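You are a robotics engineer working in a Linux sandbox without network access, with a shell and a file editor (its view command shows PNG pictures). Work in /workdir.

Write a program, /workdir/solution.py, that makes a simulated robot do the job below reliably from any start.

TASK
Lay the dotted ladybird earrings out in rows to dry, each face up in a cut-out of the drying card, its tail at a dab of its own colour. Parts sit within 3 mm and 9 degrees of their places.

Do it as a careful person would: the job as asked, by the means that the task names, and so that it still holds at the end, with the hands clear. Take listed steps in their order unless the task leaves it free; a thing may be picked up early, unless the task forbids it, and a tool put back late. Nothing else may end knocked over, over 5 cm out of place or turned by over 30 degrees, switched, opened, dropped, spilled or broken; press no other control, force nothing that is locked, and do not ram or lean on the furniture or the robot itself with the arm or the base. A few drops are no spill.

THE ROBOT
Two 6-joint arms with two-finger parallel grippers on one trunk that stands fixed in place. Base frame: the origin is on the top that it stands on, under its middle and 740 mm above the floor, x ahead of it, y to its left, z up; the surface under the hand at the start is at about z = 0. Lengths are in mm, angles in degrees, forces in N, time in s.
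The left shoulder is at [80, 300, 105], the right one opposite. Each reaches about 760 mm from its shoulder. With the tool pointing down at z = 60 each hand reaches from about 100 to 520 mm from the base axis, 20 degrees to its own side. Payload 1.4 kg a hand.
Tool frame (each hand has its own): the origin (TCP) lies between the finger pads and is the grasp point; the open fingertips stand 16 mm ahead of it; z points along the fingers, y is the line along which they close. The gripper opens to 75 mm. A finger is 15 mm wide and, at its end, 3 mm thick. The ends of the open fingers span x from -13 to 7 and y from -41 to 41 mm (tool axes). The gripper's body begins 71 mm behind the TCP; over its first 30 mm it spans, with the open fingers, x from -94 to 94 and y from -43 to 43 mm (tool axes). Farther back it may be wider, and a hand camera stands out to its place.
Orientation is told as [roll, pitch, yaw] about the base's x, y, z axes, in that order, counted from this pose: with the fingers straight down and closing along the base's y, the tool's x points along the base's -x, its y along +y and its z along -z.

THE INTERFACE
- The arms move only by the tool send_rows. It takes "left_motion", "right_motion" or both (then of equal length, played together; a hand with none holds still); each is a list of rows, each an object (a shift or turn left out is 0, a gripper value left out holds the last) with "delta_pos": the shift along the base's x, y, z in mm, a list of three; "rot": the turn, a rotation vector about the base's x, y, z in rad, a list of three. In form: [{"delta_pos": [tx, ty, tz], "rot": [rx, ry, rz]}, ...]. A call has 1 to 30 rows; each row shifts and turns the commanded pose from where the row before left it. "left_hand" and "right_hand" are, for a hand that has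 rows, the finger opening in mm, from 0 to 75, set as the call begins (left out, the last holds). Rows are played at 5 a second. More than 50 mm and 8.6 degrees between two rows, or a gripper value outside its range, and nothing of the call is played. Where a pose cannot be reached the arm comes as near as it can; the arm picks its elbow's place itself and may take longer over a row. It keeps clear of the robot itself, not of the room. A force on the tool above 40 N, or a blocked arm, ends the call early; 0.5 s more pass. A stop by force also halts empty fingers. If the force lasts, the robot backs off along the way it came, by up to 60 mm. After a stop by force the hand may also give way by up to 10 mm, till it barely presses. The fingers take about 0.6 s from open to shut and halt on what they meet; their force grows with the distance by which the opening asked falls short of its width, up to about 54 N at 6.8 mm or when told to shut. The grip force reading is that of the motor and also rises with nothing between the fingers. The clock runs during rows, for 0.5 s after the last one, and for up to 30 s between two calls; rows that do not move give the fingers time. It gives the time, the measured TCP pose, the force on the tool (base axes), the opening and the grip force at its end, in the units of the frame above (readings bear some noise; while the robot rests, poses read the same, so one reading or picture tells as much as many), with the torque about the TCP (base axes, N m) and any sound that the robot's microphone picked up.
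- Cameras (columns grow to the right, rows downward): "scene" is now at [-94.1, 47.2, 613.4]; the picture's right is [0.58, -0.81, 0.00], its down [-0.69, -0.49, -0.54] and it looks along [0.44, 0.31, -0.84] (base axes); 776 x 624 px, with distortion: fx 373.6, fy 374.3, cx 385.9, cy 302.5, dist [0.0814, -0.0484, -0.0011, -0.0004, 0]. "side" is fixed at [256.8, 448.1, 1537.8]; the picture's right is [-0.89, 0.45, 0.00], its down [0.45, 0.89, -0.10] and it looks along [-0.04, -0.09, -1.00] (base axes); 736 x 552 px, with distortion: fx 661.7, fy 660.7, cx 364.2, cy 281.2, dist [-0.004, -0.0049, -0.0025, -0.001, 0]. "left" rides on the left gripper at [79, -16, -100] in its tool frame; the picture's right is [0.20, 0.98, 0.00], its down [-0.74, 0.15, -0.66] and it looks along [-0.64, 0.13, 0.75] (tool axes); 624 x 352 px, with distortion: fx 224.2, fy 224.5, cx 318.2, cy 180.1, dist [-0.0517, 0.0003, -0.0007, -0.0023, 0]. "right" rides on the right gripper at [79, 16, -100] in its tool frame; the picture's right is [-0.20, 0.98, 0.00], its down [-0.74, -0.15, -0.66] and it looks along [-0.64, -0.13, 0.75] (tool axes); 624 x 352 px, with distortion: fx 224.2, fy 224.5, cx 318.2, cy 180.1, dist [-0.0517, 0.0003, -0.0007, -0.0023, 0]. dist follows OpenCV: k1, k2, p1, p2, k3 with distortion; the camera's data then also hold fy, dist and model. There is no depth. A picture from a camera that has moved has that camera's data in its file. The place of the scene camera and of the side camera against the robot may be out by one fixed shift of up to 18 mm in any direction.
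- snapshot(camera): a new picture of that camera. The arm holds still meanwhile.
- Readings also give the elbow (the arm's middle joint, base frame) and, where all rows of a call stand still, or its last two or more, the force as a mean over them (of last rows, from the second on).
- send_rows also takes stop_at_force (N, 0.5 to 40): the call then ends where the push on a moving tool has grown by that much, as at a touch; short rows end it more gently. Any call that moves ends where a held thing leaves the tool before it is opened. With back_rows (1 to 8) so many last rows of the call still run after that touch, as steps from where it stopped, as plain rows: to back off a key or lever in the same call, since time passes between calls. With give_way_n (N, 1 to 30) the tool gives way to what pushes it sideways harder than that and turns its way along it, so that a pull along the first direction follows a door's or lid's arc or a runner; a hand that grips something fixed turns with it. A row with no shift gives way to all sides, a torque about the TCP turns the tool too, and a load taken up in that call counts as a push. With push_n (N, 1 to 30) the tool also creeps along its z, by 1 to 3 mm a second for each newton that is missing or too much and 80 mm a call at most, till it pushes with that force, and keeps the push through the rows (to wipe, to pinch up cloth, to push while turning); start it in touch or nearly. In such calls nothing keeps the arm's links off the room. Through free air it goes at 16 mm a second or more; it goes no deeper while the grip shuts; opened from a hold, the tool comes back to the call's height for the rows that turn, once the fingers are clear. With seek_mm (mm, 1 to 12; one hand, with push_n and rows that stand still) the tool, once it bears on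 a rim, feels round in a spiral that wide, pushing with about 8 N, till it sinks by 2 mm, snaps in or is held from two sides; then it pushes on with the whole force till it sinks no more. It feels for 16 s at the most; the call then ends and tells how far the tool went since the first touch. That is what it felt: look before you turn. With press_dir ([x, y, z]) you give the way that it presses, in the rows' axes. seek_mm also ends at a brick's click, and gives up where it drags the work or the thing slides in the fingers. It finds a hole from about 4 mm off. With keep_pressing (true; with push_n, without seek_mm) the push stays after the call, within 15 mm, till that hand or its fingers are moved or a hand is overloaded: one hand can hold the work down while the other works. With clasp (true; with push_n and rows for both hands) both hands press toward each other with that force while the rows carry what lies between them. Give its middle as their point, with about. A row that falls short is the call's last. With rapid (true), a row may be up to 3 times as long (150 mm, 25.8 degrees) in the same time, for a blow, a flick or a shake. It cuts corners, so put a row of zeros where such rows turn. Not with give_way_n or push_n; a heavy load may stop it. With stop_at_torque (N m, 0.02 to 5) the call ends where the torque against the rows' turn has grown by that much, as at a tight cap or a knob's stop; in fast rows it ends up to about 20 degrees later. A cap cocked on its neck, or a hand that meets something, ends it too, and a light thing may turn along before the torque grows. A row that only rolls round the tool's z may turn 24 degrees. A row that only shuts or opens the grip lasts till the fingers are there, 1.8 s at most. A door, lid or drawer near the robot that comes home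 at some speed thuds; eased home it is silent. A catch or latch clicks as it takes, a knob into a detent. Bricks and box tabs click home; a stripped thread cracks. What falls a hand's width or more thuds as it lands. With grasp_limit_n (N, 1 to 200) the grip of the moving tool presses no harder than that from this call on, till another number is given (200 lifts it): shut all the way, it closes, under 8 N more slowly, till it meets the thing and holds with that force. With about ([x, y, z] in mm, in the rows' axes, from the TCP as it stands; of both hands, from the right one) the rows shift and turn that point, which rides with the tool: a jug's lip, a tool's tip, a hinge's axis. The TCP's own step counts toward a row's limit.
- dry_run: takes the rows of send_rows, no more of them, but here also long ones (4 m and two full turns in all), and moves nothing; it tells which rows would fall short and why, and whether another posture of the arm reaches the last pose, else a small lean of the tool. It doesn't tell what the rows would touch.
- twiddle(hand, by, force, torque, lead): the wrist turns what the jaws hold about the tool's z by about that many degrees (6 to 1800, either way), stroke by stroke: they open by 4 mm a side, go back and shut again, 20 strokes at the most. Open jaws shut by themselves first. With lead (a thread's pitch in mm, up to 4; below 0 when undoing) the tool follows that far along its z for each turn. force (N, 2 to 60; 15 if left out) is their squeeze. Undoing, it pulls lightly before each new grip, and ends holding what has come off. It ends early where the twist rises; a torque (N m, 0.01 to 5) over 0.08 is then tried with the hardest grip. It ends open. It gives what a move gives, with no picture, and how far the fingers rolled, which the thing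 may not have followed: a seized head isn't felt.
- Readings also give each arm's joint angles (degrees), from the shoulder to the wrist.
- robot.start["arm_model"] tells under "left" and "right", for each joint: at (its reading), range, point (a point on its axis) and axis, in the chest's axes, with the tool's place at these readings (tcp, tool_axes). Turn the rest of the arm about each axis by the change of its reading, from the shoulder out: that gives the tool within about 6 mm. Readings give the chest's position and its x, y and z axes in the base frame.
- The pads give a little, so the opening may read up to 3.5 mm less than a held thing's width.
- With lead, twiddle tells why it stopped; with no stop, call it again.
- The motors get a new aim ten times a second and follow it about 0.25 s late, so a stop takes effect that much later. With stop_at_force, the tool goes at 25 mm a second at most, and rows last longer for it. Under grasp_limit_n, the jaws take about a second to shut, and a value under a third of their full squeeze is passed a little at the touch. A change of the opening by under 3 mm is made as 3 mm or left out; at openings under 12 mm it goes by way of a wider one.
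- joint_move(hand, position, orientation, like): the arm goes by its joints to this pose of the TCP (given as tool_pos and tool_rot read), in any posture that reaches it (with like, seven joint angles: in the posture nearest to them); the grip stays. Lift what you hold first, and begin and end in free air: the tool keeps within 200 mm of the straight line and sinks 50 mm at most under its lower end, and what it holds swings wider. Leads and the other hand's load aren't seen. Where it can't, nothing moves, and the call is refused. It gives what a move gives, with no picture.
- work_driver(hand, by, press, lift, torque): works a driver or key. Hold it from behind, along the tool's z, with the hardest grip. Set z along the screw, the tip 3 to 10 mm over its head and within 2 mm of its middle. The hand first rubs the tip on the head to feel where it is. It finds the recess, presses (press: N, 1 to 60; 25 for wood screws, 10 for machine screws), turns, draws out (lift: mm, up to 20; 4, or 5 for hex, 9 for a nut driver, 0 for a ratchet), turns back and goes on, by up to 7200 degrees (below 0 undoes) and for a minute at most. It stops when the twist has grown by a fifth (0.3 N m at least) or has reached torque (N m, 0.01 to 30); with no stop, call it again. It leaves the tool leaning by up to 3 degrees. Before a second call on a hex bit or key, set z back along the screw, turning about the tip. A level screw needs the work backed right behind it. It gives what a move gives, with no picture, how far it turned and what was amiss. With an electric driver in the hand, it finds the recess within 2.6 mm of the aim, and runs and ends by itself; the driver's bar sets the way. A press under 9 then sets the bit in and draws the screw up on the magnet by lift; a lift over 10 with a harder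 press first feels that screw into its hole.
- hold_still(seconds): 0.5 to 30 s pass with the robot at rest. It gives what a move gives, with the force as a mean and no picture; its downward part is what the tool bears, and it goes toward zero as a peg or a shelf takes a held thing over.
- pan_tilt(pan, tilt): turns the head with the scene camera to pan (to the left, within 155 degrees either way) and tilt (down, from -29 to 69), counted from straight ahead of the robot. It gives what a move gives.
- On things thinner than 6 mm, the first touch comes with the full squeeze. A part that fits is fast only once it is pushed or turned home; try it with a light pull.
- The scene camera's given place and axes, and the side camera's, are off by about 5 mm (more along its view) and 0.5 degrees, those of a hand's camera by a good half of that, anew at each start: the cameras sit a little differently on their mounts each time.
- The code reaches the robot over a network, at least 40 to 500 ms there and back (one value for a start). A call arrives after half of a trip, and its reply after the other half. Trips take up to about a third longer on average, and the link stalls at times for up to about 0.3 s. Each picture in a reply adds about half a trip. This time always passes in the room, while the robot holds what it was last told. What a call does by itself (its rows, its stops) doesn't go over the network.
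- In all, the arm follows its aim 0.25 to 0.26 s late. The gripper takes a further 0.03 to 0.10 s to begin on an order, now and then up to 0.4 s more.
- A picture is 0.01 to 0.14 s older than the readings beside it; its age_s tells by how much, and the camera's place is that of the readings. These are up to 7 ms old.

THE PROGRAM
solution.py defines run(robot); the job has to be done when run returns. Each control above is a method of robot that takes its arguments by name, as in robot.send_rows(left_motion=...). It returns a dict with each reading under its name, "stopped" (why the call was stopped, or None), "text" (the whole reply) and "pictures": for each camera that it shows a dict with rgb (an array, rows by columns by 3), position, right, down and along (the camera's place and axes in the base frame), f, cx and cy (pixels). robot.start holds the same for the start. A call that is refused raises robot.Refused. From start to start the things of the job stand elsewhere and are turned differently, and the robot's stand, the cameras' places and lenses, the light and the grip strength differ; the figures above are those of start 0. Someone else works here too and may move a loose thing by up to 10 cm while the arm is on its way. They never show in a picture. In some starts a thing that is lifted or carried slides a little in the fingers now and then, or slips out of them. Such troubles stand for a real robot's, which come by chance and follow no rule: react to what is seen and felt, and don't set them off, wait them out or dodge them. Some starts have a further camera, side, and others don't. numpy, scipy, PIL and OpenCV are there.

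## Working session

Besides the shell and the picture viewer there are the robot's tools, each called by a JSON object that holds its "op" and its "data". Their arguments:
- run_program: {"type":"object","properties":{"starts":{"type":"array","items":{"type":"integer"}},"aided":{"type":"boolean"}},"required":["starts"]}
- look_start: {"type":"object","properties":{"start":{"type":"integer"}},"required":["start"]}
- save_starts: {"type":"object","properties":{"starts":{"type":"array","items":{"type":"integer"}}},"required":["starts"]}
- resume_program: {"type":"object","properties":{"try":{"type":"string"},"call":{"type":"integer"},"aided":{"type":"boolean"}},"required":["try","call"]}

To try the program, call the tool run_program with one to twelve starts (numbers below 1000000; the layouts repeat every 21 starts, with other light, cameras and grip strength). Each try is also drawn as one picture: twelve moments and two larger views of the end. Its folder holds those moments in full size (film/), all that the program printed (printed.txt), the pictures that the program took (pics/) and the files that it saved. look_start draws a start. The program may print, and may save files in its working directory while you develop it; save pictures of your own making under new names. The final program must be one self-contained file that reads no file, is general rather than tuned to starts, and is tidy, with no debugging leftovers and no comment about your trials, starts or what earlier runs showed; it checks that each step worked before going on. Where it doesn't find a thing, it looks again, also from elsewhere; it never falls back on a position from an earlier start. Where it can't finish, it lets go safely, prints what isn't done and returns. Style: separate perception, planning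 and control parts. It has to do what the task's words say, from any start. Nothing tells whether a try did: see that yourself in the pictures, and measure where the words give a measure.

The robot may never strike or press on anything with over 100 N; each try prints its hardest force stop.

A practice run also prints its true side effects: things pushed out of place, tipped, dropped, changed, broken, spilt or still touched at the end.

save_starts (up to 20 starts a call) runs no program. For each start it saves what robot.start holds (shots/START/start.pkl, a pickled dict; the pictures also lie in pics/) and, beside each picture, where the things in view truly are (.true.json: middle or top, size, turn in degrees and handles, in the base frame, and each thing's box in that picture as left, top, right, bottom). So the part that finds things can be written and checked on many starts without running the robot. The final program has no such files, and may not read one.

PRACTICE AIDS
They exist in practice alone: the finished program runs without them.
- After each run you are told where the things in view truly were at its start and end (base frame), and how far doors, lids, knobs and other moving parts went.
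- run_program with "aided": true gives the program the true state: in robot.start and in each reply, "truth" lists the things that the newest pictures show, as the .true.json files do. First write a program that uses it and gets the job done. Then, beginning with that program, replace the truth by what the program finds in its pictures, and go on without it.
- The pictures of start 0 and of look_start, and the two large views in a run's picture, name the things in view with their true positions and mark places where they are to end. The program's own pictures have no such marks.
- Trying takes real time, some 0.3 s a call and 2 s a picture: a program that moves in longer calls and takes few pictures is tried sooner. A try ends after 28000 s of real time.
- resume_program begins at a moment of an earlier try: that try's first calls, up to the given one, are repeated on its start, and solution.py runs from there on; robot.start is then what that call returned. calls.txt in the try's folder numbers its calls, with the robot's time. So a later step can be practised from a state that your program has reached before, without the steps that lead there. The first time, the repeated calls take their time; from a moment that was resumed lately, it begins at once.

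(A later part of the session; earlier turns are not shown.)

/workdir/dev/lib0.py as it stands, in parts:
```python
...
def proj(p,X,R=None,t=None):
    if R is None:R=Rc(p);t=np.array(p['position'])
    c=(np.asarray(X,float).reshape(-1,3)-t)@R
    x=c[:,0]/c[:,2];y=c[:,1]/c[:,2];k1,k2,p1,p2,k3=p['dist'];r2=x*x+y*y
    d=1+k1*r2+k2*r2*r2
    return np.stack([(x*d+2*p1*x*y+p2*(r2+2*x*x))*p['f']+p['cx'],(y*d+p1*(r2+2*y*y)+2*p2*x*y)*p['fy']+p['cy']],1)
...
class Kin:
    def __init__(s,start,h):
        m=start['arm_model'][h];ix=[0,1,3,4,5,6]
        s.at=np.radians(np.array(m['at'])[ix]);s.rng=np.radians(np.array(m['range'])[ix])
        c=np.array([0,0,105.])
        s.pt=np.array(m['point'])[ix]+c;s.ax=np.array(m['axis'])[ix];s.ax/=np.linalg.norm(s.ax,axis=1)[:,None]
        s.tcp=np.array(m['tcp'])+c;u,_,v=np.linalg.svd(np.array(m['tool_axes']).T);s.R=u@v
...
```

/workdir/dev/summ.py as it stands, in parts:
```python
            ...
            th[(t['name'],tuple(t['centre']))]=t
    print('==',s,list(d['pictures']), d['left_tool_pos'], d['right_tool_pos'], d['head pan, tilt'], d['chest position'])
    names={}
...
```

```bash
cd /workdir; mkdir -p src; cat > src/00_head.py <<'E'
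"""Lay the ladybird earrings into the cut-outs of the drying card.

Parts: geometry, perception, planning, control and the job that ties them together.
Lengths are in mm and angles in radians unless a name says otherwise.
"""
from dataclasses import dataclass, field

import cv2
import numpy as np
from scipy import ndimage
from scipy.optimize import least_squares
from scipy.spatial.transform import Rotation

rad = np.radians
E
cat > src/10_geometry.py <<'E'


# ======================================================================================
# Geometry: poses, cameras and the arm's kinematics
# ======================================================================================

def axis_turn(axis, angle):
    """Rotation matrices about coordinate axis 0, 1 or 2; angle may be an array."""
    angle = np.asarray(angle, float)
    i, j = (axis + 1) % 3, (axis + 2) % 3
    m = np.zeros(angle.shape + (3, 3))
    m[..., axis, axis] = 1.0
    m[..., i, i] = m[..., j, j] = np.cos(angle)
    m[..., j, i] = np.sin(angle)
    m[..., i, j] = -np.sin(angle)
    return m


def pose(turn=np.eye(3), place=(0.0, 0.0, 0.0)):
    """4x4 poses from rotation matrices and positions (both may be batches)."""
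    turn, place = np.asarray(turn, float), np.asarray(place, float)
    m = np.zeros(np.broadcast_shapes(turn.shape[:-2], place.shape[:-1]) + (4, 4))
    m[..., :3, :3], m[..., :3, 3], m[..., 3, 3] = turn, place, 1.0
    return m


def flat_pose(x, y, yaw, z=0.0):
    x, y, yaw, z = np.broadcast_arrays(x, y, yaw, z)
    return pose(axis_turn(2, yaw), np.stack([x, y, z], -1))


def step_pose(step):
    """The pose of a six-vector: shift, then rotation vector."""
    step = np.asarray(step, float)
    return pose(Rotation.from_rotvec(step[..., 3:]).as_matrix(), step[..., :3])


def pose_step(m):
    return np.concatenate([m[..., :3, 3], Rotation.from_matrix(m[..., :3, :3]).as_rotvec()], -1)


def inverse(m):
    turn = np.swapaxes(m[..., :3, :3], -1, -2)
    return pose(turn, -(turn @ m[..., :3, 3:])[..., 0])


def apply(m, points):
    return points @ np.swapaxes(m[..., :3, :3], -1, -2) + m[..., None, :3, 3]


def raised(m, height):
    return pose(place=(0.0, 0.0, height)) @ m


def yaw_of(m):
    return np.arctan2(m[..., 1, 0], m[..., 0, 0])


def tilt_of(m):
    return np.arccos(np.clip(m[..., 2, 2], -1.0, 1.0))


def wrapped(angle):
    return (angle + np.pi) % (2 * np.pi) - np.pi


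def apart(a, b):
    """Level distance between two poses."""
    return np.linalg.norm(a[..., :2, 3] - b[..., :2, 3], axis=-1)


def levelled(m, z):
    return flat_pose(m[0, 3], m[1, 3], yaw_of(m), z)


class Picture:
    """An image with its lens, the camera pose as read, and the best estimate of that pose."""

    def __init__(self, data):
        self.rgb = np.asarray(data["rgb"], np.float32)
        self.focal = np.array([data["f"], data.get("fy", data["f"])], float)
        self.centre = np.array([data["cx"], data["cy"]], float)
        self.dist = np.array(data.get("dist", np.zeros(5)), float)
        axes = np.array([data["right"], data["down"], data["along"]], float).T
        self.read_pose = pose(Rotation.from_matrix(axes).as_matrix(), data["position"])
        self.pose = self.read_pose

    def pixels(self, points):
        """Pixels of points given in the camera's frame; far outside if they are not in front."""
        depth = np.maximum(points[..., 2], 1e-3)
        x, y = points[..., 0] / depth, points[..., 1] / depth
        k1, k2, p1, p2, k3 = self.dist
        r2 = x * x + y * y
        gain = 1 + r2 * (k1 + r2 * (k2 + r2 * k3))
        uv = np.stack([x * gain + 2 * p1 * x * y + p2 * (r2 + 2 * x * x),
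                       y * gain + p1 * (r2 + 2 * y * y) + 2 * p2 * x * y], -1)
        widest = 1.35 * np.linalg.norm(self.centre / self.focal)
        return np.where((r2 < widest ** 2)[..., None], uv * self.focal + self.centre, -1e4)

    def project(self, points):
        return self.pixels(apply(inverse(self.pose), points))

    def inside(self, uv, margin=2):
        size = np.array(self.rgb.shape[1::-1])
        return np.all((uv >= margin) & (uv <= size - 1 - margin), -1)

    def rays(self, uv):
        """Directions in the camera's frame, with unit depth."""
        matrix = np.array([[self.focal[0], 0, self.centre[0]],
                           [0, self.focal[1], self.centre[1]], [0, 0, 1]])
        flat = cv2.undistortPointsIter(np.asarray(uv, float).reshape(-1, 1, 2), matrix, self.dist,
                                       None, None, (cv2.TERM_CRITERIA_COUNT, 20, 0))
        return np.c_[flat.reshape(-1, 2), np.ones(len(flat))]

    def on_plane(self, uv, z):
        """Where the rays through these pixels meet the level plane at height z."""
        rays, origin = self.rays(uv) @ self.pose[:3, :3].T, self.pose[:3, 3]
        return origin + rays * ((z - origin[2]) / np.minimum(rays[:, 2], -1e-6))[:, None]


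def sample(image, uv):
    """Bilinear samples of an image at pixels of any array shape."""
    flat = np.asarray(uv, np.float32).reshape(-1, 2)
    layers = image[None] if image.ndim == 2 else np.moveaxis(image, -1, 0)
    values = [ndimage.map_coordinates(layer, flat.T[::-1], order=1, mode="nearest")
              for layer in layers]
    return np.stack(values, -1).reshape(uv.shape[:-1] + image.shape[2:])


TOOL_DOWN = np.diag([-1.0, 1.0, -1.0])
WRIST_TO_TCP = np.array([44.3, 0.0, 166.2])
TIP_DEPTH = 16.0


class Kinematics:
    """One arm. Its joints: azimuth, shoulder, elbow, wrist pitch, wrist lean, tool roll."""

    SHOULDER, UPPER, FORE, BEND, WRIST = 20.0, 264.0, 252.24, np.arctan2(60.0, 245.0), 74.0

    def __init__(self, start, hand):
        model = start["arm_model"][hand]
        self.base = np.array(model["point"][0][:2] + [round(start["chest position"][2])], float)
        limits = rad(np.array(model["range"], float)[[0, 1, 3, 4, 5, 6]])
        limits[0] = np.sort(limits[0] * np.sign(model["axis"][0][2]))
        limits[4] -= np.pi / 2
        self.low, self.high = limits.T

    def frames(self, q):
        """Poses of upper arm, forearm, wrist link and tool for joint angles q (may be a batch)."""
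        q = np.asarray(q, float)

        def link(turn, length=0.0, offset=0.0):
            return pose(turn, (offset, 0.0, length))

        upper = (pose(axis_turn(2, q[..., 0]), self.base)
                 @ link(axis_turn(1, q[..., 1]), offset=self.SHOULDER))
        fore = upper @ link(axis_turn(1, q[..., 2] - self.BEND), self.UPPER)
        wrist = fore @ link(axis_turn(1, q[..., 3] + self.BEND), self.FORE)
        tool = (wrist @ link(axis_turn(0, q[..., 4]) @ axis_turn(2, q[..., 5]), self.WRIST)
                @ pose(place=WRIST_TO_TCP))
        return upper, fore, wrist, tool

    def tool(self, q):
        return self.frames(q)[3]

    def joints(self, tool):
        """Joint angles for tool poses, elbow up; NaN where a pose is out of reach."""
        wrist = tool[..., :3, 3] - tool[..., :3, :3] @ WRIST_TO_TCP - self.base
        azimuth = np.arctan2(wrist[..., 1], wrist[..., 0])
        m = axis_turn(2, -azimuth) @ tool[..., :3, :3]
        pitch = np.arctan2(m[..., 0, 2], m[..., 2, 2]) % (2 * np.pi)
        out = np.hypot(wrist[..., 0], wrist[..., 1]) - self.SHOULDER - self.WRIST * np.sin(pitch)
        up = wrist[..., 2] - self.WRIST * np.cos(pitch)
        cosine = (out ** 2 + up ** 2 - self.UPPER ** 2 - self.FORE ** 2) / (2 * self.UPPER * self.FORE)
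        bend = np.arccos(np.where(np.abs(cosine) <= 1, cosine, np.nan))
        shoulder = np.arctan2(out, up) - np.arctan2(self.FORE * np.sin(bend),
                                                    self.UPPER + self.FORE * np.cos(bend))
        elbow = bend + self.BEND
        return np.stack([azimuth, shoulder, elbow, pitch - shoulder - elbow,
                         -np.arcsin(np.clip(m[..., 1, 2], -1, 1)),
                         np.arctan2(m[..., 1, 0], m[..., 1, 1])], -1)

    def slack(self, q):
        """The least angle to a joint's end or to a stretched elbow; negative if out of reach."""
        room = np.minimum(q - self.low, self.high - q).min(-1)
        return np.nan_to_num(np.minimum(room, q[..., 2] - self.BEND - rad(12)), nan=-1.0)
E
cat > src/20_card.py <<'E'


# ======================================================================================
# Perception: the card
# ======================================================================================
# Card frame: origin in the middle of its top face, x from the dabs toward the hooks, z up.

COLOURS = ("red", "yellow", "green", "white")
CARD_HALF = np.array([85.0, 155.0])
CARD_TOP = 10.0
SLOT_DEPTH = 3.0
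SLOT_TAILS = np.array([(x, 36.0 * (3.5 - i), 0.0) for x in (25.0, -53.0) for i in range(8)])
SLOT_WIDE, SLOT_NARROW = (24.0, 10.05), (46.0, 7.05)     # where each part ends, its half width
DABS = SLOT_TAILS + (-7.3, 0.0, 0.5)


def card_edges():
    """Points on the card's edges, their normals toward the top face, and their slot (or -1)."""
    rows = []
    (step, wide), (end, narrow) = SLOT_WIDE, SLOT_NARROW
    for slot, (x, y, _) in enumerate(SLOT_TAILS):
        for side in (-1, 1):
            for part in (0.12, 0.37, 0.63, 0.88):
                rows.append((x + step * part, y + side * wide, 0, side, slot))
                rows.append((x + step + (end - step) * part, y + side * narrow, 0, side, slot))
            for part in (0.25, 0.7):
                rows.append((x, y + side * part * wide, -1, 0, slot))
                rows.append((x + end, y + side * part * narrow, 1, 0, slot))
    for side in (-1, 1):
        rows += [(side * CARD_HALF[0], y, -side, 0, -1) for y in np.linspace(-149, 149, 50)]
        rows += [(x, side * CARD_HALF[1], 0, -side, -1) for x in np.linspace(-79, 79, 28)]
    rows = np.array(rows, float)
    zeros = np.zeros(len(rows))
    return np.c_[rows[:, :2], zeros], np.c_[rows[:, 2:4], zeros], rows[:, 4].astype(int)


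EDGE_POINTS, EDGE_NORMALS, EDGE_SLOTS = card_edges()


def warmth(rgb):
    """Red over blue, from -1 to 1: high on the card, whatever its shade."""
    return (rgb[..., 0] - rgb[..., 2]) / (rgb[..., 0] + rgb[..., 2] + 12.0)


@dataclass
class CardFit:
    seen: np.ndarray          # the card's pose in the camera's frame
    weight: np.ndarray        # information matrix of a step_pose applied to that pose
    share: float              # share of the edge points in view that were found
    count: int


def find_edges(picture, image, seen, reach, keep):
    """The strongest rise within reach pixels across each of the kept edge points."""
    points, normals = EDGE_POINTS[keep], EDGE_NORMALS[keep]
    at = picture.pixels(apply(seen, points))
    along = picture.pixels(apply(seen, points + np.cross(normals, (0, 0, 0.5)))) - at
    across = np.c_[along[:, 1], -along[:, 0]] / (np.linalg.norm(along, axis=1)[:, None] + 1e-9)
    outward = ((picture.pixels(apply(seen, points + 0.5 * normals)) - at) * across).sum(1)
    across *= np.sign(outward)[:, None]
    steps = np.arange(-reach - 1, reach + 1.01, 0.25)
    profile = sample(image, at[:, None] + steps[None, :, None] * across[:, None])
    rise = profile[:, 8:] - profile[:, :-8]
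    best = rise.argmax(1)
    rows, peak = np.arange(len(best)), np.clip(best, 2, rise.shape[1] - 3)
    before, top, after = (rise[rows, peak + k] for k in (-2, 0, 2))
    shift = steps[peak + 4] + 0.25 * (before - after) / np.minimum(before - 2 * top + after, -1e-6)
    found = (best == peak) & (top > 3 + 0.12 * np.abs(profile).max(1)) & (np.abs(shift) < reach)
    return points[found], (at + shift[:, None] * across)[found], across[found]


def fit_card(picture, seen, hidden=None, reaches=(6, 4, 2.5, 2)):
    """Refine the card's pose in the camera's frame on its edges; None if too few are found."""
    image = cv2.GaussianBlur(picture.rgb[..., 0] - picture.rgb[..., 2], (0, 0), 0.6)
    prior = np.diag([1 / 8.0] * 3 + [1 / rad(3)] * 3)
    for reach in reaches:
        points = apply(seen, EDGE_POINTS)
        keep = picture.inside(picture.pixels(points), reach + 2) & (points[:, 2] > 20)
        if hidden is not None:
            keep &= ~hidden(points)
        if keep.sum() < 40:
            return None
        points, edge, across = find_edges(picture, image, seen, reach, keep)
        if len(points) < 30:
            return None
        weights = np.ones(len(points))
        for _ in range(5):
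            trials = seen @ step_pose(np.vstack([np.zeros(6), np.diag([1e-2] * 3 + [1e-4] * 3)]))
            errors = ((picture.pixels(apply(trials, points)) - edge) * across).sum(-1)
            jacobian = ((errors[1:] - errors[0]).T / ([1e-2] * 3 + [1e-4] * 3))
            weights = 1 / (1 + (errors[0] / (reach / 6)) ** 2)
            weight = (jacobian.T * weights) @ jacobian
            seen = seen @ step_pose(-np.linalg.solve(weight + prior ** 2, (jacobian.T * weights) @ errors[0]))
    count = int((np.abs(errors[0]) < 0.7).sum())
    return CardFit(seen, weight, count / keep.sum(), count)


def top_view(picture, corner, shape, scale, z):
    """The picture laid on a level plane: pixel (row, column) is at corner + scale * (column, row)."""
    rows, columns = np.indices(shape)
    points = np.stack([corner[0] + scale * columns, corner[1] + scale * rows, np.full(shape, z)], -1)
    uv = picture.project(points).astype(np.float32)
    return cv2.remap(picture.rgb, uv[..., 0], uv[..., 1], cv2.INTER_LINEAR), picture.inside(uv)


def card_template(scale, size):
    """What the card adds to card_clues, as weights; the middle of the image is its middle."""
    x, y = (np.indices((size, size))[::-1] - (size - 1) / 2) * scale

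    def box(x0, x1, y0, half):
        return (x > x0) & (x < x1) & (np.abs(y - y0) < half)

    face = box(-CARD_HALF[0], CARD_HALF[0], 0, CARD_HALF[1])
    border = box(-CARD_HALF[0] - 12, CARD_HALF[0] + 12, 0, CARD_HALF[1] + 12) & ~face
    slots, dabs = np.zeros_like(face), np.zeros_like(face)
    for (tail, middle, _), dab in zip(SLOT_TAILS, DABS):
        for end, half in (SLOT_WIDE, SLOT_NARROW):
            slots |= box(tail, tail + end, middle, half)
        dabs |= np.hypot(x - dab[0], y - dab[1]) < 5
    top = face & ~slots & ~dabs
    return np.dstack([0.4 * top - 1.0 * border, 0.4 * top - 1.0 * slots, 3.0 * dabs - 0.1 * top]).astype(np.float32)


def card_clues(view, valid, neutral, scale):
    """Per pixel of a top view: how brown it is, how much lighter than its surroundings, how dab-like."""
    view = view / neutral * 128
    brown = np.clip((warmth(view) - 0.12) / 0.15, 0, 1) * (view[..., 1] > view[..., 2])
    light = np.log(view[..., 0] + 8)
    lighter = np.clip((light - cv2.GaussianBlur(light, (0, 0), 14 / scale)) / 0.25, -1, 1)
    hue = view / (view.sum(-1, keepdims=True) + 24)
    card_hue = np.median(hue[brown > 0.9], 0) if (brown > 0.9).any() else hue.mean((0, 1))
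    odd = np.clip(np.linalg.norm(hue - card_hue, axis=-1) / 0.15, 0, 1) * (view.max(-1) > 50)
    among_brown = np.clip(2 * cv2.GaussianBlur(brown, (0, 0), 12 / scale) - 0.5, 0, 1)
    return (np.dstack([brown, lighter * among_brown, odd * among_brown]) * valid[..., None]).astype(np.float32)


def search_card(picture, neutral, middle, half, yaws):
    """The card's pose that best explains the picture, within half of middle and among yaws."""
    scale, size = 2.5, 153
    corner = np.asarray(middle) - half - scale * (size - 1) / 2
    shape = tuple((2 * np.asarray(half)[::-1] / scale).astype(int) + size)
    clues = card_clues(*top_view(picture, corner, shape, scale, CARD_TOP), neutral, scale)
    template, best = card_template(scale, size), (-np.inf, None)
    for yaw in yaws:
        turn = cv2.getRotationMatrix2D(((size - 1) / 2,) * 2, -np.degrees(yaw), 1.0)
        scores = cv2.matchTemplate(clues, cv2.warpAffine(template, turn, (size, size)), cv2.TM_CCORR)
        _, score, _, at = cv2.minMaxLoc(scores)
        if score > best[0]:
            best = (score, flat_pose(*(np.asarray(middle) - half + scale * np.array(at)), yaw, CARD_TOP))
    return best[1]
E
cat > dev/load.py <<'E'
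import glob,pickle,json,sys,time
for f in sorted(glob.glob('/workdir/src/[0-8]*.py')): exec(compile(open(f).read(),f,'exec'))
np.set_printoptions(suppress=True,linewidth=190,precision=2)
deg=np.degrees
def start_of(s): return pickle.load(open(f'/workdir/shots/{s}/start.pkl','rb'))
def truth_of(s):
    th={}
    for f in glob.glob(f'/workdir/shots/{s}/pics/*.true.json'):
        for t in json.load(open(f))['things']: th[(t['name'],tuple(t['centre']))]=t
    return list(th.values())
def save(im,name='a'): cv2.imwrite(f'/workdir/dev/{name}.png',np.clip(im,0,255).astype(np.uint8)[:,:,::-1])
def grid(ims,n):
    ims=list(ims)
    while len(ims)%n: ims.append(ims[0]*0)
    return np.vstack([np.hstack(ims[i:i+n]) for i in range(0,len(ims),n)])
E
cat > dev/e8.py <<'E'
exec(open('/workdir/dev/load.py').read())
for s in list(range(23))+[42]:
    st=start_of(s);p=Picture(st['pictures']['scene']);t=time.time()
    v,ok=top_view(p,(0,-400),(200,100),5,0);neutral=np.median(v[ok],0)
    c=search_card(p,neutral,(280,150),np.array([200,400]),rad(np.arange(0,360,4)));t1=time.time()-t
    f=fit_card(p,inverse(p.pose)@c,reaches=(3,2.5,2,1.5))
    tr=[t for t in truth_of(s) if 'card' in t['name']][0];w=p.pose@f.seen
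    print(s,neutral,'%.1f'%t1,c[:2,3]-tr['centre'][:2],'%.1f'%deg(wrapped(yaw_of(c)-rad(tr['yaw']+90))),'%.2f'%f.share,f.count,w[:3,3]-tr['centre']-[0,0,4],deg(pose_step(inverse(flat_pose(0,0,rad(tr['yaw']+90)))@w)[3:]))
E
python3 dev/e8.py
```

```text
0 [149.   137.54 128.4 ] 1.0 [-7.5  0. ] 0.0 0.63 338 [-9.98 -2.57  3.14] [-0.1  -0.12  0.09]
1 [148.28 134.84 118.07] 1.0 [7. 6.] 2.0 0.94 510 [11.08  5.9  -5.16] [-0.24 -0.18  0.42]
2 [121.06 124.1  121.28] 1.0 [-1.  9.] 1.0 0.93 500 [-3.59  9.1   3.79] [ 0.04 -0.95  0.05]
3 [112.95 109.79 105.05] 1.0 [  0. -10.] 0.0 0.93 501 [ 10.16  -5.56 -14.8 ] [-0.56 -0.7  -0.12]
4 [148.1  140.81 131.75] 1.0 [ 5.5 14.5] 0.0 0.95 515 [ 5.74 15.92 -1.94] [-0.65 -0.48 -0.43]
5 [128.68 113.73 105.1 ] 1.0 [-1.5  9. ] -1.0 0.93 503 [  7.02  11.26 -12.34] [-0.15  0.47 -0.07]
6 [144.23 133.29 120.47] 1.0 [20. 18.] 2.0 0.95 514 [18.84 18.16  3.31] [-0.8  -0.43  0.49]
7 [179.36 159.61 141.12] 1.0 [ 1.5 -9.5] 0.0 0.64 344 [ 2.08 -8.34 -2.63] [-0.27 -0.02  0.48]
8 [150.72 146.91 143.69] 1.0 [-3.5 11. ] -2.0 0.94 506 [-8.03  9.9   6.62] [ 0.27  0.27 -0.3 ]
9 [151.25 144.59 133.77] 1.0 [-15.5  11.5] -1.0 0.67 360 [-12.65  13.27  -6.01] [-0.07  0.43  0.48]
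10 [152.61 142.05 126.14] 1.0 [  2.5 -12.5] 0.0 0.61 331 [ -0.04 -15.76   5.64] [-0.2  -0.12 -0.39]
11 [125.05 113.51 101.98] 1.0 [-2.5 10. ] 0.0 0.93 501 [-0.1  10.84 -3.97] [-0.38 -0.27  0.25]
12 [144.62 130.02 116.61] 1.0 [-4.  -5.5] 0.0 0.94 506 [-2.8  -6.67  0.27] [ 0.16 -0.22 -0.4 ]
13 [152.47 145.14 140.17] 1.0 [-12.  -13.5] -1.0 0.61 331 [-10.13 -11.12  -4.98] [-0.23 -0.22 -0.01]
14 [176.25 157.59 143.91] 1.0 [7.5 4. ] 0.0 0.64 347 [7.31 3.36 2.04] [-0.18 -0.05  0.29]
15 [135.81 124.34 109.41] 1.0 [ 1.5 -7. ] 0.0 0.94 508 [ 11.15  -9.27 -12.62] [-0.27 -0.45 -0.12]
16 [145.44 124.05 106.28] 1.0 [10.5  0.5] 1.0 0.94 508 [16.43  0.88 -6.93] [-0.09 -0.66 -0.06]
17 [123.38 119.82 113.  ] 1.0 [-12.5  15. ] 0.0 0.80 431 [-8.47 16.53 -6.52] [-0.27  0.13  0.3 ]
18 [133.29 123.3  113.24] 1.0 [-17.   -4.5] 1.0 0.93 504 [-10.54  -4.26  -6.56] [-0.01  0.05 -0.15]
19 [146.9  134.2  118.25] 1.0 [-13.5   2. ] -1.0 0.95 514 [ -3.83  -0.32 -14.2 ] [-0.08 -0.2   0.33]
20 [126.81 122.67 120.97] 1.0 [3.5 4.5] 1.0 0.95 511 [0.21 5.55 6.2 ] [ 0.14 -0.2  -0.53]
21 [135.   130.12 117.33] 0.9 [-15.   12.5] 0.0 0.60 326 [-11.68  13.6   -4.35] [ 0.08 -0.05  0.33]
22 [126.43 112.98 101.12] 0.9 [ 9.5 -4. ] 2.0 0.93 503 [12.74 -2.76 -6.2 ] [-0.15 -0.92  0.13]
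42 [154.77 150.53 137.44] 1.0 [ 0.  -7.5] 0.0 0.61 331 [-0.56 -7.17  1.95] [ 0.03 -0.64  0.18]
```

```bash
cd /workdir; cat > dev/e9.py <<'E'
exec(open('/workdir/dev/load.py').read())
run=sys.argv[1];s=int(run.split('start')[1]);st=start_of(s)
L=pickle.load(open(f'/workdir/runs/{run}/log.pkl','rb'));out=[]
def rpy(r): return Rotation.from_euler('xyz',r,degrees=True).as_matrix()@TOOL_DOWN
c0=[t for t in truth_of(s) if 'card' in t['name']][0]
for l in L:
    if l[0]=='move':last=l
    if l[0]=='snap' and l[1] in('left','right'):
        h=l[1];p=Picture(l[2]['pictures'][h]);o=last[4];T=pose(rpy(o[h+'_tool_rot']),o[h+'_tool_pos'])
        neutral=np.array([130,126,115.])
        c=search_card(p,neutral,c0['centre'][:2],np.array([120,120]),rad(c0['yaw']+90+np.arange(-12,13,2)))
        f=fit_card(p,inverse(p.pose)@c,reaches=(10,8,6,4,2.5,2))
        if f is None: print(h,'none');continue
        w=p.pose@f.seen
        if len(sys.argv)>2:print(h,o['t'],'%.2f'%f.share,f.count,w[:3,3],deg(pose_step(w)[3:]),pose_step(inverse(T)@p.pose))
        out.append(dict(h=h,cam=p.pose,T=T,fit=(f.seen,f.weight,f.share,f.count),q=np.array(o[h+'_joint angles']),cmd=pose(last[3],last[2]),t=o['t']))
pickle.dump(out,open(f'/workdir/dev/cal_{run}.pkl','wb'))
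E
python3 dev/e9.py 006_start15 v | awk 'NR%3==1'
```

```text
left 259.2 0.60 323 [277.18  21.22  18.24] [-0.73 -3.8  -2.34] [ 78.81 -16.72 -99.47  -0.6   -0.49   1.3 ]
left 273.4 0.48 260 [279.76  55.62  21.72] [-1.21 -3.52 -2.06] [ 78.76 -16.49 -99.85  -0.6   -0.49   1.3 ]
left 285.1 0.60 233 [272.48 -55.45  19.98] [-2.74 -2.99 -1.22] [ 78.58 -16.53 -99.73  -0.6   -0.49   1.3 ]
left 297.7 0.81 431 [275.6   12.    17.19] [-2.31 -3.15 -1.85] [ 78.77 -16.6  -99.37  -0.6   -0.49   1.3 ]
left 315.1 0.73 325 [275.62  19.24  15.75] [-1.56 -3.35 -2.45] [ 78.68 -16.53 -99.52  -0.6   -0.49   1.3 ]
left 332.5 0.84 372 [279.8   22.27  14.24] [-0.98 -3.69 -1.67] [ 78.61 -16.7  -99.52  -0.6   -0.49   1.3 ]
left 348.4 0.79 363 [288.14  57.42  23.05] [-1.32 -3.86 -1.83] [ 78.51 -16.3  -99.67  -0.6   -0.49   1.3 ]
left 359.5 0.61 329 [284.83  29.48  13.54] [ 0.03 -3.7  -2.18] [ 78.39 -16.51 -99.84  -0.6   -0.49   1.3 ]
left 373.4 0.80 348 [278.67  16.44  14.97] [-0.62 -3.39 -2.79] [ 79.11 -16.48 -99.92  -0.6   -0.49   1.3 ]
left 388.7 0.73 396 [273.06   6.35  15.37] [-3.2  -2.97 -2.22] [  79.06  -16.6  -100.01   -0.6    -0.49    1.3 ]
left 399.1 0.18 98 [290.85  16.34   7.71] [ 0.39 -1.47 -0.49] [ 78.58 -16.76 -99.81  -0.6   -0.49   1.3 ]
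left 411.0 0.39 209 [276.61  55.43  18.97] [-1.12 -3.7  -2.28] [ 78.61 -16.85 -99.82  -0.6   -0.49   1.3 ]
right 430.8 0.65 326 [275.8    2.68  13.52] [ 1.59  1.88 -2.87] [  78.53   16.57 -100.15   -0.52   -0.63    1.69]
right 444.1 0.84 387 [278.89  33.69  15.31] [ 1.72  1.97 -3.07] [  79.23   16.15 -100.55   -0.51   -0.63    1.69]
right 457.9 0.79 426 [277.77  31.95  13.85] [ 1.2   2.17 -3.44] [ 79.1   16.6  -99.79  -0.51  -0.63   1.69]
right 468.5 0.78 409 [278.43  31.05  12.53] [ 1.62  2.17 -2.88] [  79.05   16.52 -100.13   -0.51   -0.63    1.69]
right 483.6 0.85 458 [286.65  34.46  24.51] [ 2.02  1.12 -2.78] [  78.57   16.88 -100.6    -0.52   -0.63    1.69]
right 503.5 0.48 259 [281.96 -36.31  17.55] [ 1.69  1.55 -3.15] [  78.57   16.52 -100.25   -0.52   -0.63    1.69]
right 524.0 0.59 314 [279.36 -36.25  16.77] [ 1.7   1.59 -3.17] [ 78.38  16.72 -99.84  -0.52  -0.63   1.69]
right 538.1 0.59 211 [278.6  -40.51  14.39] [ 1.55  1.34 -3.57] [  78.57   15.95 -100.32   -0.51   -0.63    1.69]
right 550.6 0.66 359 [288.38  -0.82  18.81] [ 1.37  1.09 -3.75] [  78.5    16.65 -100.05   -0.52   -0.63    1.69]
right 567.5 0.81 387 [274.88  34.08   9.71] [ 1.4   1.83 -3.  ] [  78.02   16.34 -100.46   -0.51   -0.63    1.69]
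right 585.9 0.38 123 [282.84 -78.04  17.15] [ 2.07  1.13 -3.32] [  79.19   16.37 -100.2    -0.51   -0.63    1.69]
right 599.3 0.85 460 [279.49  34.62  13.81] [ 1.68  1.75 -2.73] [  78.42   16.4  -100.49   -0.52   -0.63    1.69]
```

```bash
cd /workdir; cat > dev/e10.py <<'E'
exec(open('/workdir/dev/load.py').read())
pat=[0,0,1,1,2,2,3,3,2,2,3,3,0,0,1,1];D={i:[] for i in range(5)}
def add(p,seen):
    ring=np.array([[np.cos(a),np.sin(a),0] for a in np.arange(6)*np.pi/3]+[[0,0,0]])*2.2
    uv=p.pixels(apply(seen,(DABS[:,None]+ring).reshape(-1,3)));d=np.median(sample(p.rgb,uv).reshape(16,7,3),1)
    u2=p.pixels(apply(seen,(DABS[:,None]+np.array([[0,12,0],[0,-12,0],[-9,0,0]])).reshape(-1,3)));c=np.median(sample(p.rgb,u2).reshape(16,3,3),1)
    for i in range(16):
        if p.inside(u2).reshape(16,3)[i].all() and warmth(c[i])>.2:D[pat[i]].append(np.log((d[i]+4)/(c[i]+4)));D[4].append(c[i])
for s in [1,2,3,4,5,6,8,11,12,15,16,18,19,20,22]:
    st=start_of(s);p=Picture(st['pictures']['scene'])
    v,ok=top_view(p,(0,-400),(200,100),5,0);neutral=np.median(v[ok],0)
    c=search_card(p,neutral,(280,150),np.array([200,400]),rad(np.arange(0,360,4)))
    add(p,fit_card(p,inverse(p.pose)@c,reaches=(3,2.5,2,1.5)).seen)
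for k in D:print(k,np.percentile(D[k],[2,50,98],axis=0).ravel())
D={i:[] for i in range(5)}
L=pickle.load(open(f'/workdir/runs/006_start15/log.pkl','rb'));P=[Picture(l[2]['pictures'][l[1]]) for l in L if l[0]=='snap']
for p,c in zip(P,pickle.load(open('/workdir/dev/cal_006_start15.pkl','rb'))):
    if c['fit'][2]>.76 and abs((p.pose@c['fit'][0])[1,3]-25)<20:add(p,c['fit'][0])
for k in D:print(k,np.percentile(D[k],[2,50,98],axis=0).ravel())
E
python3 dev/e10.py
```

```text
0 [-0.03 -1.36 -1.41  0.04 -0.92 -0.95  0.11 -0.71 -0.76]
1 [ 0.25  0.3  -0.64  0.31  0.35 -0.41  0.35  0.39 -0.24]
2 [-0.84  0.02 -0.9  -0.67  0.07 -0.72 -0.49  0.13 -0.52]
3 [0.32 0.52 0.78 0.38 0.61 0.91 0.43 0.65 0.97]
4 [126.53  95.39  68.08 158.79 117.89  83.96 181.97 143.92 108.58]
0 [-0.73 -1.7  -1.6   0.16 -1.15 -1.08  0.29 -0.14  0.17]
1 [-0.66 -0.59 -1.9   0.34  0.38 -0.85  0.42  0.51  0.2 ]
2 [-1.07 -0.03 -1.1  -0.82  0.15 -0.82 -0.18  0.38  0.34]
3 [-0.79 -0.59 -0.37  0.37  0.63  0.97  0.51  0.79  1.15]
4 [ 78.04  58.66  37.72 123.27  92.04  62.41 169.87 127.96  87.01]
```

```bash
cd /workdir; cat >> src/20_card.py <<'E'


DAB_TINTS = np.array([(0.1, -1.0, -1.0), (0.32, 0.36, -0.6), (-0.75, 0.1, -0.77), (0.38, 0.62, 0.93)])


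def read_dabs(picture, seen, hidden=None):
    """Each dab's index in COLOURS, judged against the card beside it; -1 where it can't be told."""
    ring = 2.2 * axis_turn(2, np.arange(6) * np.pi / 3)[:, :, 0]
    offsets = np.vstack([ring, [(0, 0, 0), (0, 12, 0), (0, -12, 0), (-9, 0, 0)]])
    points = apply(seen, (DABS[:, None] + offsets).reshape(-1, 3))
    uv = picture.pixels(points)
    clear = picture.inside(uv) & (True if hidden is None else ~hidden(points))
    colours = sample(picture.rgb, uv).reshape(len(DABS), -1, 3)
    tint = np.log((np.median(colours[:, :7], 1) + 4) / (np.median(colours[:, 7:], 1) + 4))
    misses = np.linalg.norm(tint[:, None] - DAB_TINTS, axis=-1)
    sure = clear.reshape(len(DABS), -1).all(1) & (misses.min(1) < 0.65 * np.linalg.norm(tint, axis=1))
    return np.where(sure, misses.argmin(1), -1)


def dab_votes(picture, seen, dabs, hidden=None):
    """How many dabs show the colour known for them, less twice those that show another."""
    read = read_dabs(picture, seen, hidden)
    both = (read >= 0) & (dabs >= 0)
    return int((read == dabs)[both].sum() - 2 * (read != dabs)[both].sum())


def settle_card(picture, seen, dabs, hidden=None):
    """Fit the card from a rough pose that may be out by whole cut-outs."""
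    reaches = (10, 8, 6, 4, 2.5, 2)
    first = fit_card(picture, seen, hidden, reaches)
    if first is None:
        return None
    shifts = [(78.0 * row, 36.0 * column, 0.0) for row in (-1, 0, 1) for column in range(-4, 5)]
    poses = [first.seen @ pose(place=shift) for shift in shifts]
    poses.sort(key=lambda m: -dab_votes(picture, m, dabs, hidden))
    fits = [fit for fit in (fit_card(picture, m, hidden, reaches[2:]) for m in poses[:4]) if fit]
    return max(fits, default=None,
               key=lambda fit: fit.share + 0.02 * dab_votes(picture, fit.seen, dabs, hidden))
E
sed -i 's/f=fit_card(p,inverse(p.pose)@c,reaches=(10,8,6,4,2.5,2))/f=settle_card(p,inverse(p.pose)@c,np.array([0,0,1,1,2,2,3,3,2,2,3,3,0,0,1,1]))/' dev/e9.py
python3 dev/e9.py 006_start15 v | awk '{print $1,$2,$3,$4,$5,$6,$7,$8}' | paste - - - 
cat > dev/e11.py <<'E'
exec(open('/workdir/dev/load.py').read())
run=sys.argv[1];s=int(run.split('start')[1]);st=start_of(s)
A=pickle.load(open(f'/workdir/dev/cal_{run}.pkl','rb'))
def rpy(r): return Rotation.from_euler('xyz',r,degrees=True).as_matrix()@TOOL_DOWN
for h in('left','right'):
    k=Kinematics(st,h);M0=inverse(pose(rpy(st[h+'_tool_rot']),st[h+'_tool_pos']))@Picture(st['pictures'][h]).pose
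    D=[a for a in A if a['h']==h and a['fit'][2]>.62 and a['fit'][3]>230]
    y=np.array([(a['cam']@a['fit'][0])[1,3] for a in D]);D=[a for a,v in zip(D,y) if abs(v-np.median(y))<25]
    q=np.array([k.joints(a['cam']@inverse(M0)) for a in D]);seen=np.array([a['fit'][0] for a in D])
    qc=np.array([k.joints(a['cmd']) for a in D]);side=np.clip((qc-q)/rad([.45,1.4,1,.75,.7,.7]),-1,1)
    up,fo,wr,to=k.frames(q)
    def lever(F): # horizontal lever of the gripper about the joint's y axis
        return np.cross(to[:,:3,3]-to[:,:3,2]*120-to[:,:3,0]*40-F[:,:3,3],[0,0,-1.])
    g=np.zeros_like(q)
    for j,F in((1,up),(2,fo),(3,wr)):g[:,j]=(lever(F)*F[:,:3,1]).sum(1)/300
    W=wr@pose(place=(0,0,74.));g[:,4]=(lever(W)*W[:,:3,0]).sum(1)/300
    g-=g.mean(0)
    c0=pose_step((D[0]['cam']@seen[0]))
    names={'off':(slice(0,6),rad(3)),'mount':(slice(6,12),np.array([3,3,3,.01,.01,.01])),'card':(slice(12,15),100),'sag':(slice(15,21),.03),'play':(slice(21,27),.02),'gain':(slice(27,33),.02),'base':(slice(33,36),np.array([5,.02,.02]))}
    def pred(x):
        qq=q+x[0:6]+x[15:21]*g+x[21:27]*side+x[27:33]*(q-q.mean(0))
        card=flat_pose(c0[0]+x[12],c0[1]+x[13],c0[5]+x[14],10)@step_pose([0,0,x[33],x[34],x[35],0])
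        return inverse(k.tool(qq)@M0@step_pose(x[6:12]))@card
    def err(x):
        T=inverse(M0) # error as seen at the tool
        E=inverse(T)@inverse(inverse(M0)) if 0 else None
        a=inverse(pred(x))@inverse(M0);b=inverse(seen)@inverse(M0)
        return np.c_[b[:,:3,3]-a[:,:3,3],deg(Rotation.from_matrix(b[:,:3,:3]@a[:,:3,:3].transpose(0,2,1)).as_rotvec())]
    print(h,len(D),'M0',pose_step(M0))
    for use in(['off','mount','card'],['off','mount','card','sag'],['off','mount','card','play'],['off','mount','card','gain'],['off','mount','card','base'],['off','mount','card','sag','play'],list(names)):
        sd=np.zeros(36)
        for n in use:sd[names[n][0]]=names[n][1]
        r=least_squares(lambda z:np.r_[(err(z*sd)/[.3,.3,.3,.1,.1,.1]).ravel(),z],np.zeros(36),loss='soft_l1');x=r.x*sd
        print(use[3:],'rms',err(x).std(0))
        if len(use)in(3,7):print('    off',deg(x[:6]),'mount',x[6:9],deg(x[9:12]),'sag',deg(x[15:21]),'\n    play',deg(x[21:27]),'gain%',100*x[27:33],'base',x[33],deg(x[34:36]),'card',c0[:2]+x[12:14],deg(c0[5]+x[14]))
E
python3 dev/e11.py 006_start15
```

```text
left 259.2 0.60 323 [277.18 21.22 18.24] [-0.73	left 262.6 0.73 394 [279.61 17.93 19.34] [-1.07	left 268.7 0.68 368 [286.15 32.4 9. ]
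left 273.4 0.56 305 [278.57 19.57 22.28] [-1.22	left 278.2 0.68 362 [281.79 20.83 18.35] [-1.35	left 282.4 0.84 321 [277.67 14.06 19.56] [-2.77
left 285.1 0.90 244 [274.16 16.46 16.55] [-2.77	left 289.3 0.81 318 [285.48 21.52 18.9 ]	left 295.1 0.75 407 [277.55 16.31 18.33] [-1.63
left 297.7 0.81 431 [275.6 12. 17.21] [-2.31	left 303.0 0.79 307 [280.79 17.57 19.03] [-2.25	left 310.0 0.71 374 [278.55 13.51 13.99] [-1.6
left 315.1 0.73 325 [275.62 19.24 15.75] [-1.56	left 318.7 0.57 306 [283.88 33.16 10.16] [	left 326.7 0.64 337 [277.79 9.42 15.35] [-2.1
left 332.5 0.84 372 [279.8 22.27 14.24] [-0.98	left 337.4 0.61 327 [277.01 10.22 20.86] [-2.09	left 340.4 0.78 313 [280.95 20.03 10.03] [
left 348.4 0.78 404 [286.93 21.53 23.93] [-1.33	left 352.6 0.93 287 [278.34 19.76 11.26] [-1.44	left 356.5 0.65 353 [280.97 22.47 19.71] [-1.13
left 359.5 0.61 329 [284.83 29.48 13.54] [	left 363.9 0.80 401 [271.72 12.2 17.21] [-3.05	left 367.8 0.90 326 [281.42 26.63 8.29] [-0.3
left 373.4 0.80 348 [278.67 16.44 14.97] [-0.62	left 378.6 0.40 218 [276.14 24.17 14.99] [-0.37	left 382.1 0.70 359 [285.45 20.89 21.86] [-1.41
left 388.7 0.73 395 [273.06 6.35 15.37] [-3.2	left 393.6 0.82 443 [282.57 27.3 14.01] [	left 396.0 0.70 380 [279.4 22.52 16.96] [-0.15
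left 399.1 0.12 64 [202.39 -65.69 16.55] [-2.07	left 403.9 0.31 169 [285.05 -39.16 10.6 ]	left 407.3 0.97 247 [283.36 19.59 12.55] [-1.45
left 411.0 0.47 252 [275.16 19.46 19.66] [-1.15	left 415.1 0.74 393 [270.58 8.39 15.93] [-3.3	left 421.2 0.66 353 [283.12 33.96 8.51] [
right 430.8 0.68 366 [277.62 38.5 14.64] [	right 433.9 0.57 310 [279.33 34.57 13.86] [	right 438.6 0.73 392 [281.57 34.3 19.96] [
right 444.1 0.84 387 [278.89 33.69 15.31] [	right 448.3 0.89 478 [279.64 34.79 14.66] [	right 452.7 0.66 353 [280.28 34.4 14.77] [
right 457.9 0.79 426 [277.77 31.95 13.85] [	right 460.8 0.53 287 [274.05 31.03 9.46] [	right 464.6 0.90 428 [286.67 31.49 16.28] [
right 468.5 0.78 409 [278.43 31.05 12.53] [	right 471.5 0.95 233 [283.88 32.05 17.36] [	right 479.5 0.79 354 [275.32 32.4 9.37] [
right 483.6 0.85 458 [286.65 34.46 24.51] [	right 488.2 0.76 411 [279.55 34.51 13.14] [	right 496.5 0.77 335 [280.77 31.01 14.22] [
right 503.5 0.64 348 [285.93 35.06 19.89] [	right 508.5 0.87 411 [274.45 33.47 8.81] [	right 516.9 0.97 200 [286.59 33.01 18.02] [
right 524.0 0.76 412 [283.35 35.51 18.95] [	right 527.3 0.47 255 [283.05 35.52 16.36] [	right 535.3 0.79 392 [276.97 32.11 12.06] [
right 538.1 0.97 227 [283.11 31.33 16.28] [	right 543.2 0.75 407 [278.74 35.67 16.34] [	right 546.2 0.72 391 [278.34 32.18 10.79] [
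right 550.6 0.82 444 [290.7 34.98 19.71] [	right 556.1 0.68 368 [277.62 30.51 12.94] [	right 559.3 1.00 282 [290.27 31.08 20.35] [
right 567.5 0.81 387 [274.88 34.08 9.71] [	right 575.5 0.77 414 [274.03 29.87 8.36] [	right 580.6 0.71 381 [284.19 32.39 17.23] [
right 585.9 1.00 141 [289.08 29.69 20.98] [	right 589.2 1.00 223 [284.68 31.89 17.07] [	right 595.8 0.75 387 [276.34 37.41 13.63] [
right 599.3 0.85 460 [279.49 34.62 13.81] [	right 602.2 0.90 430 [277.49 33.13 13.41] [	right 606.0 0.69 374 [276.58 29.14 8.11] [
left 27 M0 [ 79.01 -16.5  -99.98  -0.6   -0.49   1.3 ]
[] rms [0.99 1.07 1.25 0.24 0.21 0.23]
    off [0.04 0.39 0.59 2.62 2.28 0.34] mount [-0.07  2.11  4.65] [-0.35  0.05  0.04] sag [0. 0. 0. 0. 0. 0.] 
    play [0. 0. 0. 0. 0. 0.] gain% [0. 0. 0. 0. 0. 0.] base 0.0 [0. 0.] card [264.69  25.66] -2.3620206391083434
['sag'] rms [0.72 0.65 1.04 0.14 0.16 0.23]
['play'] rms [0.65 0.9  1.22 0.24 0.19 0.1 ]
['gain'] rms [0.86 0.6  1.14 0.12 0.14 0.22]
['base'] rms [1.11 0.6  0.45 0.18 0.12 0.19]
['sag', 'play'] rms [0.51 0.47 1.06 0.18 0.11 0.1 ]
['sag', 'play', 'gain', 'base'] rms [0.47 0.29 0.36 0.06 0.07 0.07]
    off [0.05 0.45 0.72 2.85 2.92 0.2 ] mount [0.22 3.43 3.86] [-0.3  -0.08 -0.11] sag [-0.   -0.03  0.81  2.11 -0.07  0.  ] 
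    play [-0.23 -0.08 -0.02 -0.05 -0.09 -0.07] gain% [ 0.    0.65 -0.13 -0.17 -0.71 -0.02] base 0.04898775584216231 [-0.11  0.99] card [261.2   25.93] -2.2418141824145477
right 29 M0 [  78.88   16.73 -100.36   -0.51   -0.63    1.69]
[] rms [0.74 1.05 0.83 0.2  0.15 0.18]
    off [ 0.07 -0.33  1.08 -0.68  2.24 -1.49] mount [ 0.93 -1.3  -1.2 ] [-0.21  0.07 -0.11] sag [0. 0. 0. 0. 0. 0.] 
    play [0. 0. 0. 0. 0. 0.] gain% [0. 0. 0. 0. 0. 0.] base 0.0 [0. 0.] card [282.38  26.5 ] -1.629990956773863
['sag'] rms [0.55 0.88 0.65 0.16 0.12 0.18]
['play'] rms [0.77 0.64 0.86 0.18 0.11 0.08]
['gain'] rms [0.72 1.   0.77 0.15 0.12 0.14]
['base'] rms [0.58 0.79 0.89 0.15 0.13 0.17]
['sag', 'play'] rms [0.56 0.64 0.76 0.17 0.09 0.08]
['sag', 'play', 'gain', 'base'] rms [0.38 0.53 0.64 0.07 0.07 0.06]
    off [ 0.06  0.04  0.27  0.27  1.99 -1.37] mount [ 0.44 -1.6  -1.04] [-0.18  0.08 -0.05] sag [-0.   -0.02  0.22  1.35 -3.33 -0.  ] 
    play [-0.18 -0.06 -0.01 -0.08 -0.06 -0.06] gain% [-0.11  0.45 -0.52 -0.68 -1.82 -0.03] base 0.14029396814835532 [-0.25  0.65] card [281.21  25.9 ] -1.7954512783639724
```

```bash
cd /workdir; cat > dev/e12.py <<'E'
exec(open('/workdir/dev/load.py').read())
def rpy(r): return Rotation.from_euler('xyz',r,degrees=True).as_matrix()@TOOL_DOWN
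sets=[]
for run in sys.argv[1:]:
  s=int(run.split('start')[1]);st=start_of(s)
  A=pickle.load(open(f'/workdir/dev/cal_{run}.pkl','rb'))
  for h in('left','right'):
    k=Kinematics(st,h);M0=inverse(pose(rpy(st[h+'_tool_rot']),st[h+'_tool_pos']))@Picture(st['pictures'][h]).pose
    D=[a for a in A if a['h']==h and a['fit'][2]>.62 and a['fit'][3]>230]
    if len(D)<12:continue
    y=np.array([(a['cam']@a['fit'][0])[:2,3] for a in D]);D=[a for a,v in zip(D,y) if abs(v-np.median(y,0)).max()<25]
    q=np.array([k.joints(a['cam']@inverse(M0)) for a in D]);seen=np.array([a['fit'][0] for a in D])
    qc=np.array([k.joints(a['cmd']) for a in D]);side=np.clip((qc-q)/rad([.45,1.4,1,.75,.7,.7]),-1,1)
    sets.append((run,h,k,M0,q,seen,side,np.array([a['fit'][1] for a in D]),pose_step(D[0]['cam']@seen[0])))
def grav(k,q):
    up,fo,wr,to=k.frames(q);W=wr@pose(place=(0,0,74.))
    masses=[(1.2,apply(up,np.array([[0,0,130.]]))[:,0],1),(1.0,apply(fo,np.array([[0,0,120.]]))[:,0],2),(.45,W[:,:3,3],3),(.8,apply(to,np.array([[-40,0,-100.]]))[:,0],5)]
    g=np.zeros_like(q)
    for j,F,ax in((1,up,1),(2,fo,1),(3,wr,1),(4,W,0),(5,to@pose(place=-WRIST_TO_TCP),2)):
        for m,c,lvl in masses:
            if lvl>=j:g[:,j]+=(np.cross(c-F[:,:3,3],[0,0,-9.81e-3*m])*F[:,:3,ax]).sum(1)
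    return g
names={'off':[rad(3)]*6,'mount':[3,3,3,.006,.006,.006],'card':[100,100,1],'sag':[0,.003,.003,.02,.02,.02],'play':[.005]*6,'gain':[.01]*6,'base':[3,.015,.015],'len':[2]*5,'twist':[.01]*6,'flex':[.003],'gsign':[0,0,0,.005,.005,.005]}
sl={};n=0
for a,v in names.items():sl[a]=slice(n,n+len(v));n+=len(v)
def pred(x,k,M0,q,side,g,c0):
    P={a:x[sl[a]] for a in names}
    qq=q+P['off']+P['sag']*g+P['play']*side+P['gain']*(q-rad([0,30,80,70,0,0]))+P['gsign']*np.tanh(g/.03)
    def link(turn,length=0.,offset=0.):return pose(turn,(offset,0.,length))
    tw=P['twist'];ln=P['len']
    T=pose(axis_turn(2,qq[:,0]),k.base)@link(axis_turn(0,tw[0])@axis_turn(1,qq[:,1]),offset=20+ln[0])
    T=T@link(axis_turn(0,tw[1])@axis_turn(2,tw[2])@axis_turn(1,qq[:,2]-k.BEND),264+ln[1])
    T=T@link(axis_turn(0,tw[3])@axis_turn(2,tw[4])@axis_turn(1,qq[:,3]+k.BEND),k.FORE+ln[2])
    T=T@link(axis_turn(0,qq[:,4])@axis_turn(1,tw[5])@axis_turn(2,qq[:,5]),74+ln[3],ln[4])@pose(place=WRIST_TO_TCP)
    B=pose(place=k.base*[1,1,0]);T=B@step_pose([0,0,*P['base'],0])@inverse(B)@T
    c=P['card'];return inverse(T@M0@step_pose(P['mount']))@flat_pose(c0[0]+c[0],c0[1]+c[1],c0[5]+c[2],10)
B=['off','mount','card']
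for use in(B,B+['sag'],B+['sag','play'],B+['sag','play','base'],B+['sag','play','base','gsign'],B+['sag','play','base','gain'],B+['sag','play','base','len'],B+['sag','play','base','twist'],list(names)):
    sd=np.zeros(n);R=[]
    for a in use:sd[sl[a]]=names[a]
    for run,h,k,M0,q,seen,side,Wt,c0 in sets:
        g=grav(k,q)
        def err(x):
            a=inverse(pred(x,k,M0,q,side,g,c0))@inverse(M0);b=inverse(seen)@inverse(M0)
            return np.c_[b[:,:3,3]-a[:,:3,3],deg(Rotation.from_matrix(b[:,:3,:3]@a[:,:3,:3].transpose(0,2,1)).as_rotvec())]
        def fit(m):return least_squares(lambda z:np.r_[(err(z*sd)[m]/[.4,.4,.3,.07,.07,.07]).ravel(),z],np.zeros(n),max_nfev=8).x*sd
        E=np.zeros((len(q),6))
        for f in range(3):
            m=np.arange(len(q))%3==f;E[m]=err(fit(~m))[m]
        R.append(E)
        if use==B+['sag','play','base'] or use==list(names):
            x=fit(slice(None));print('   ',run,h,len(q),*[f'{a} {x[sl[a]]*(1 if a=="len" else np.array([1,1,1,57,57,57]) if a=="mount" else np.array([1,57,57]) if a=="base" else 57)}' for a in use if a not in('card','flex')])
    print(use[3:],'cv rms',np.sqrt((np.vstack(R)**2).mean(0)))
E
time python3 dev/e12.py 006_start15
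```

```text
[] cv rms [1.   1.31 1.19 0.24 0.21 0.23]
['sag'] cv rms [0.87 0.98 1.06 0.17 0.19 0.23]
['sag', 'play'] cv rms [0.84 0.93 1.18 0.2  0.17 0.11]
    006_start15 left 27 off [0.06 0.07 0.42 2.57 2.95 0.18] mount [ 0.3   3.59  3.55 -0.28 -0.09 -0.1 ] sag [0.   0.06 0.1  0.71 0.72 0.78] play [-0.23 -0.08 -0.03 -0.04 -0.09 -0.08] base [-2.64  0.12 -0.99]
    006_start15 right 29 off [ 0.06 -0.5   0.38 -0.03  1.92 -1.37] mount [ 0.53 -1.66 -1.07 -0.12  0.03 -0.02] sag [-0.    0.07  0.07  0.55  0.81  0.91] play [-0.18 -0.08 -0.05 -0.08 -0.07 -0.07] base [-2.91  0.18 -0.67]
['sag', 'play', 'base'] cv rms [0.68 0.72 0.68 0.13 0.11 0.08]
['sag', 'play', 'base', 'gsign'] cv rms [0.62 0.66 0.68 0.11 0.1  0.08]
['sag', 'play', 'base', 'gain'] cv rms [0.64 0.71 0.65 0.11 0.11 0.08]
['sag', 'play', 'base', 'len'] cv rms [0.68 0.77 0.68 0.12 0.12 0.07]
['sag', 'play', 'base', 'twist'] cv rms [0.62 0.71 0.67 0.13 0.12 0.08]
    006_start15 left 27 off [0.05 0.25 0.38 2.6  2.81 0.12] mount [ 0.24  3.4   3.81 -0.29 -0.09 -0.1 ] sag [-0.    0.03  0.09  0.3  -0.02  0.08] play [-0.21 -0.07 -0.02 -0.02 -0.07 -0.09] gain [ 0.08  0.25  0.1  -0.02 -0.39 -0.  ] base [-2.78  0.2  -1.02] len [ 0.89 -0.91 -0.98 -0.91  0.19] twist [-0.35 -0.1   0.11 -0.01  0.21  0.02] gsign [-0.    0.    0.    0.12  0.01  0.16]
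    006_start15 right 29 off [ 0.05  0.13  0.77  0.05  1.85 -1.5 ] mount [ 0.51 -1.75 -0.99 -0.17  0.05 -0.01] sag [-0.    0.01 -0.1   0.32 -1.28  0.11] play [-0.19 -0.06 -0.02 -0.05 -0.06 -0.08] gain [ 0.06  0.48  0.01 -0.05 -0.98  0.01] base [-2.18  0.25 -0.6 ] len [ 3.2  -0.43 -2.02  1.34  1.38] twist [-0.27  0.04  0.02  0.06  0.08  0.12] gsign [-0.   -0.   -0.    0.15  0.04  0.23]
['sag', 'play', 'gain', 'base', 'len', 'twist', 'flex', 'gsign'] cv rms [0.59 0.68 0.7  0.12 0.12 0.1 ]
real	0m6.467s
user	0m12.447s
sys	0m0.104s
```

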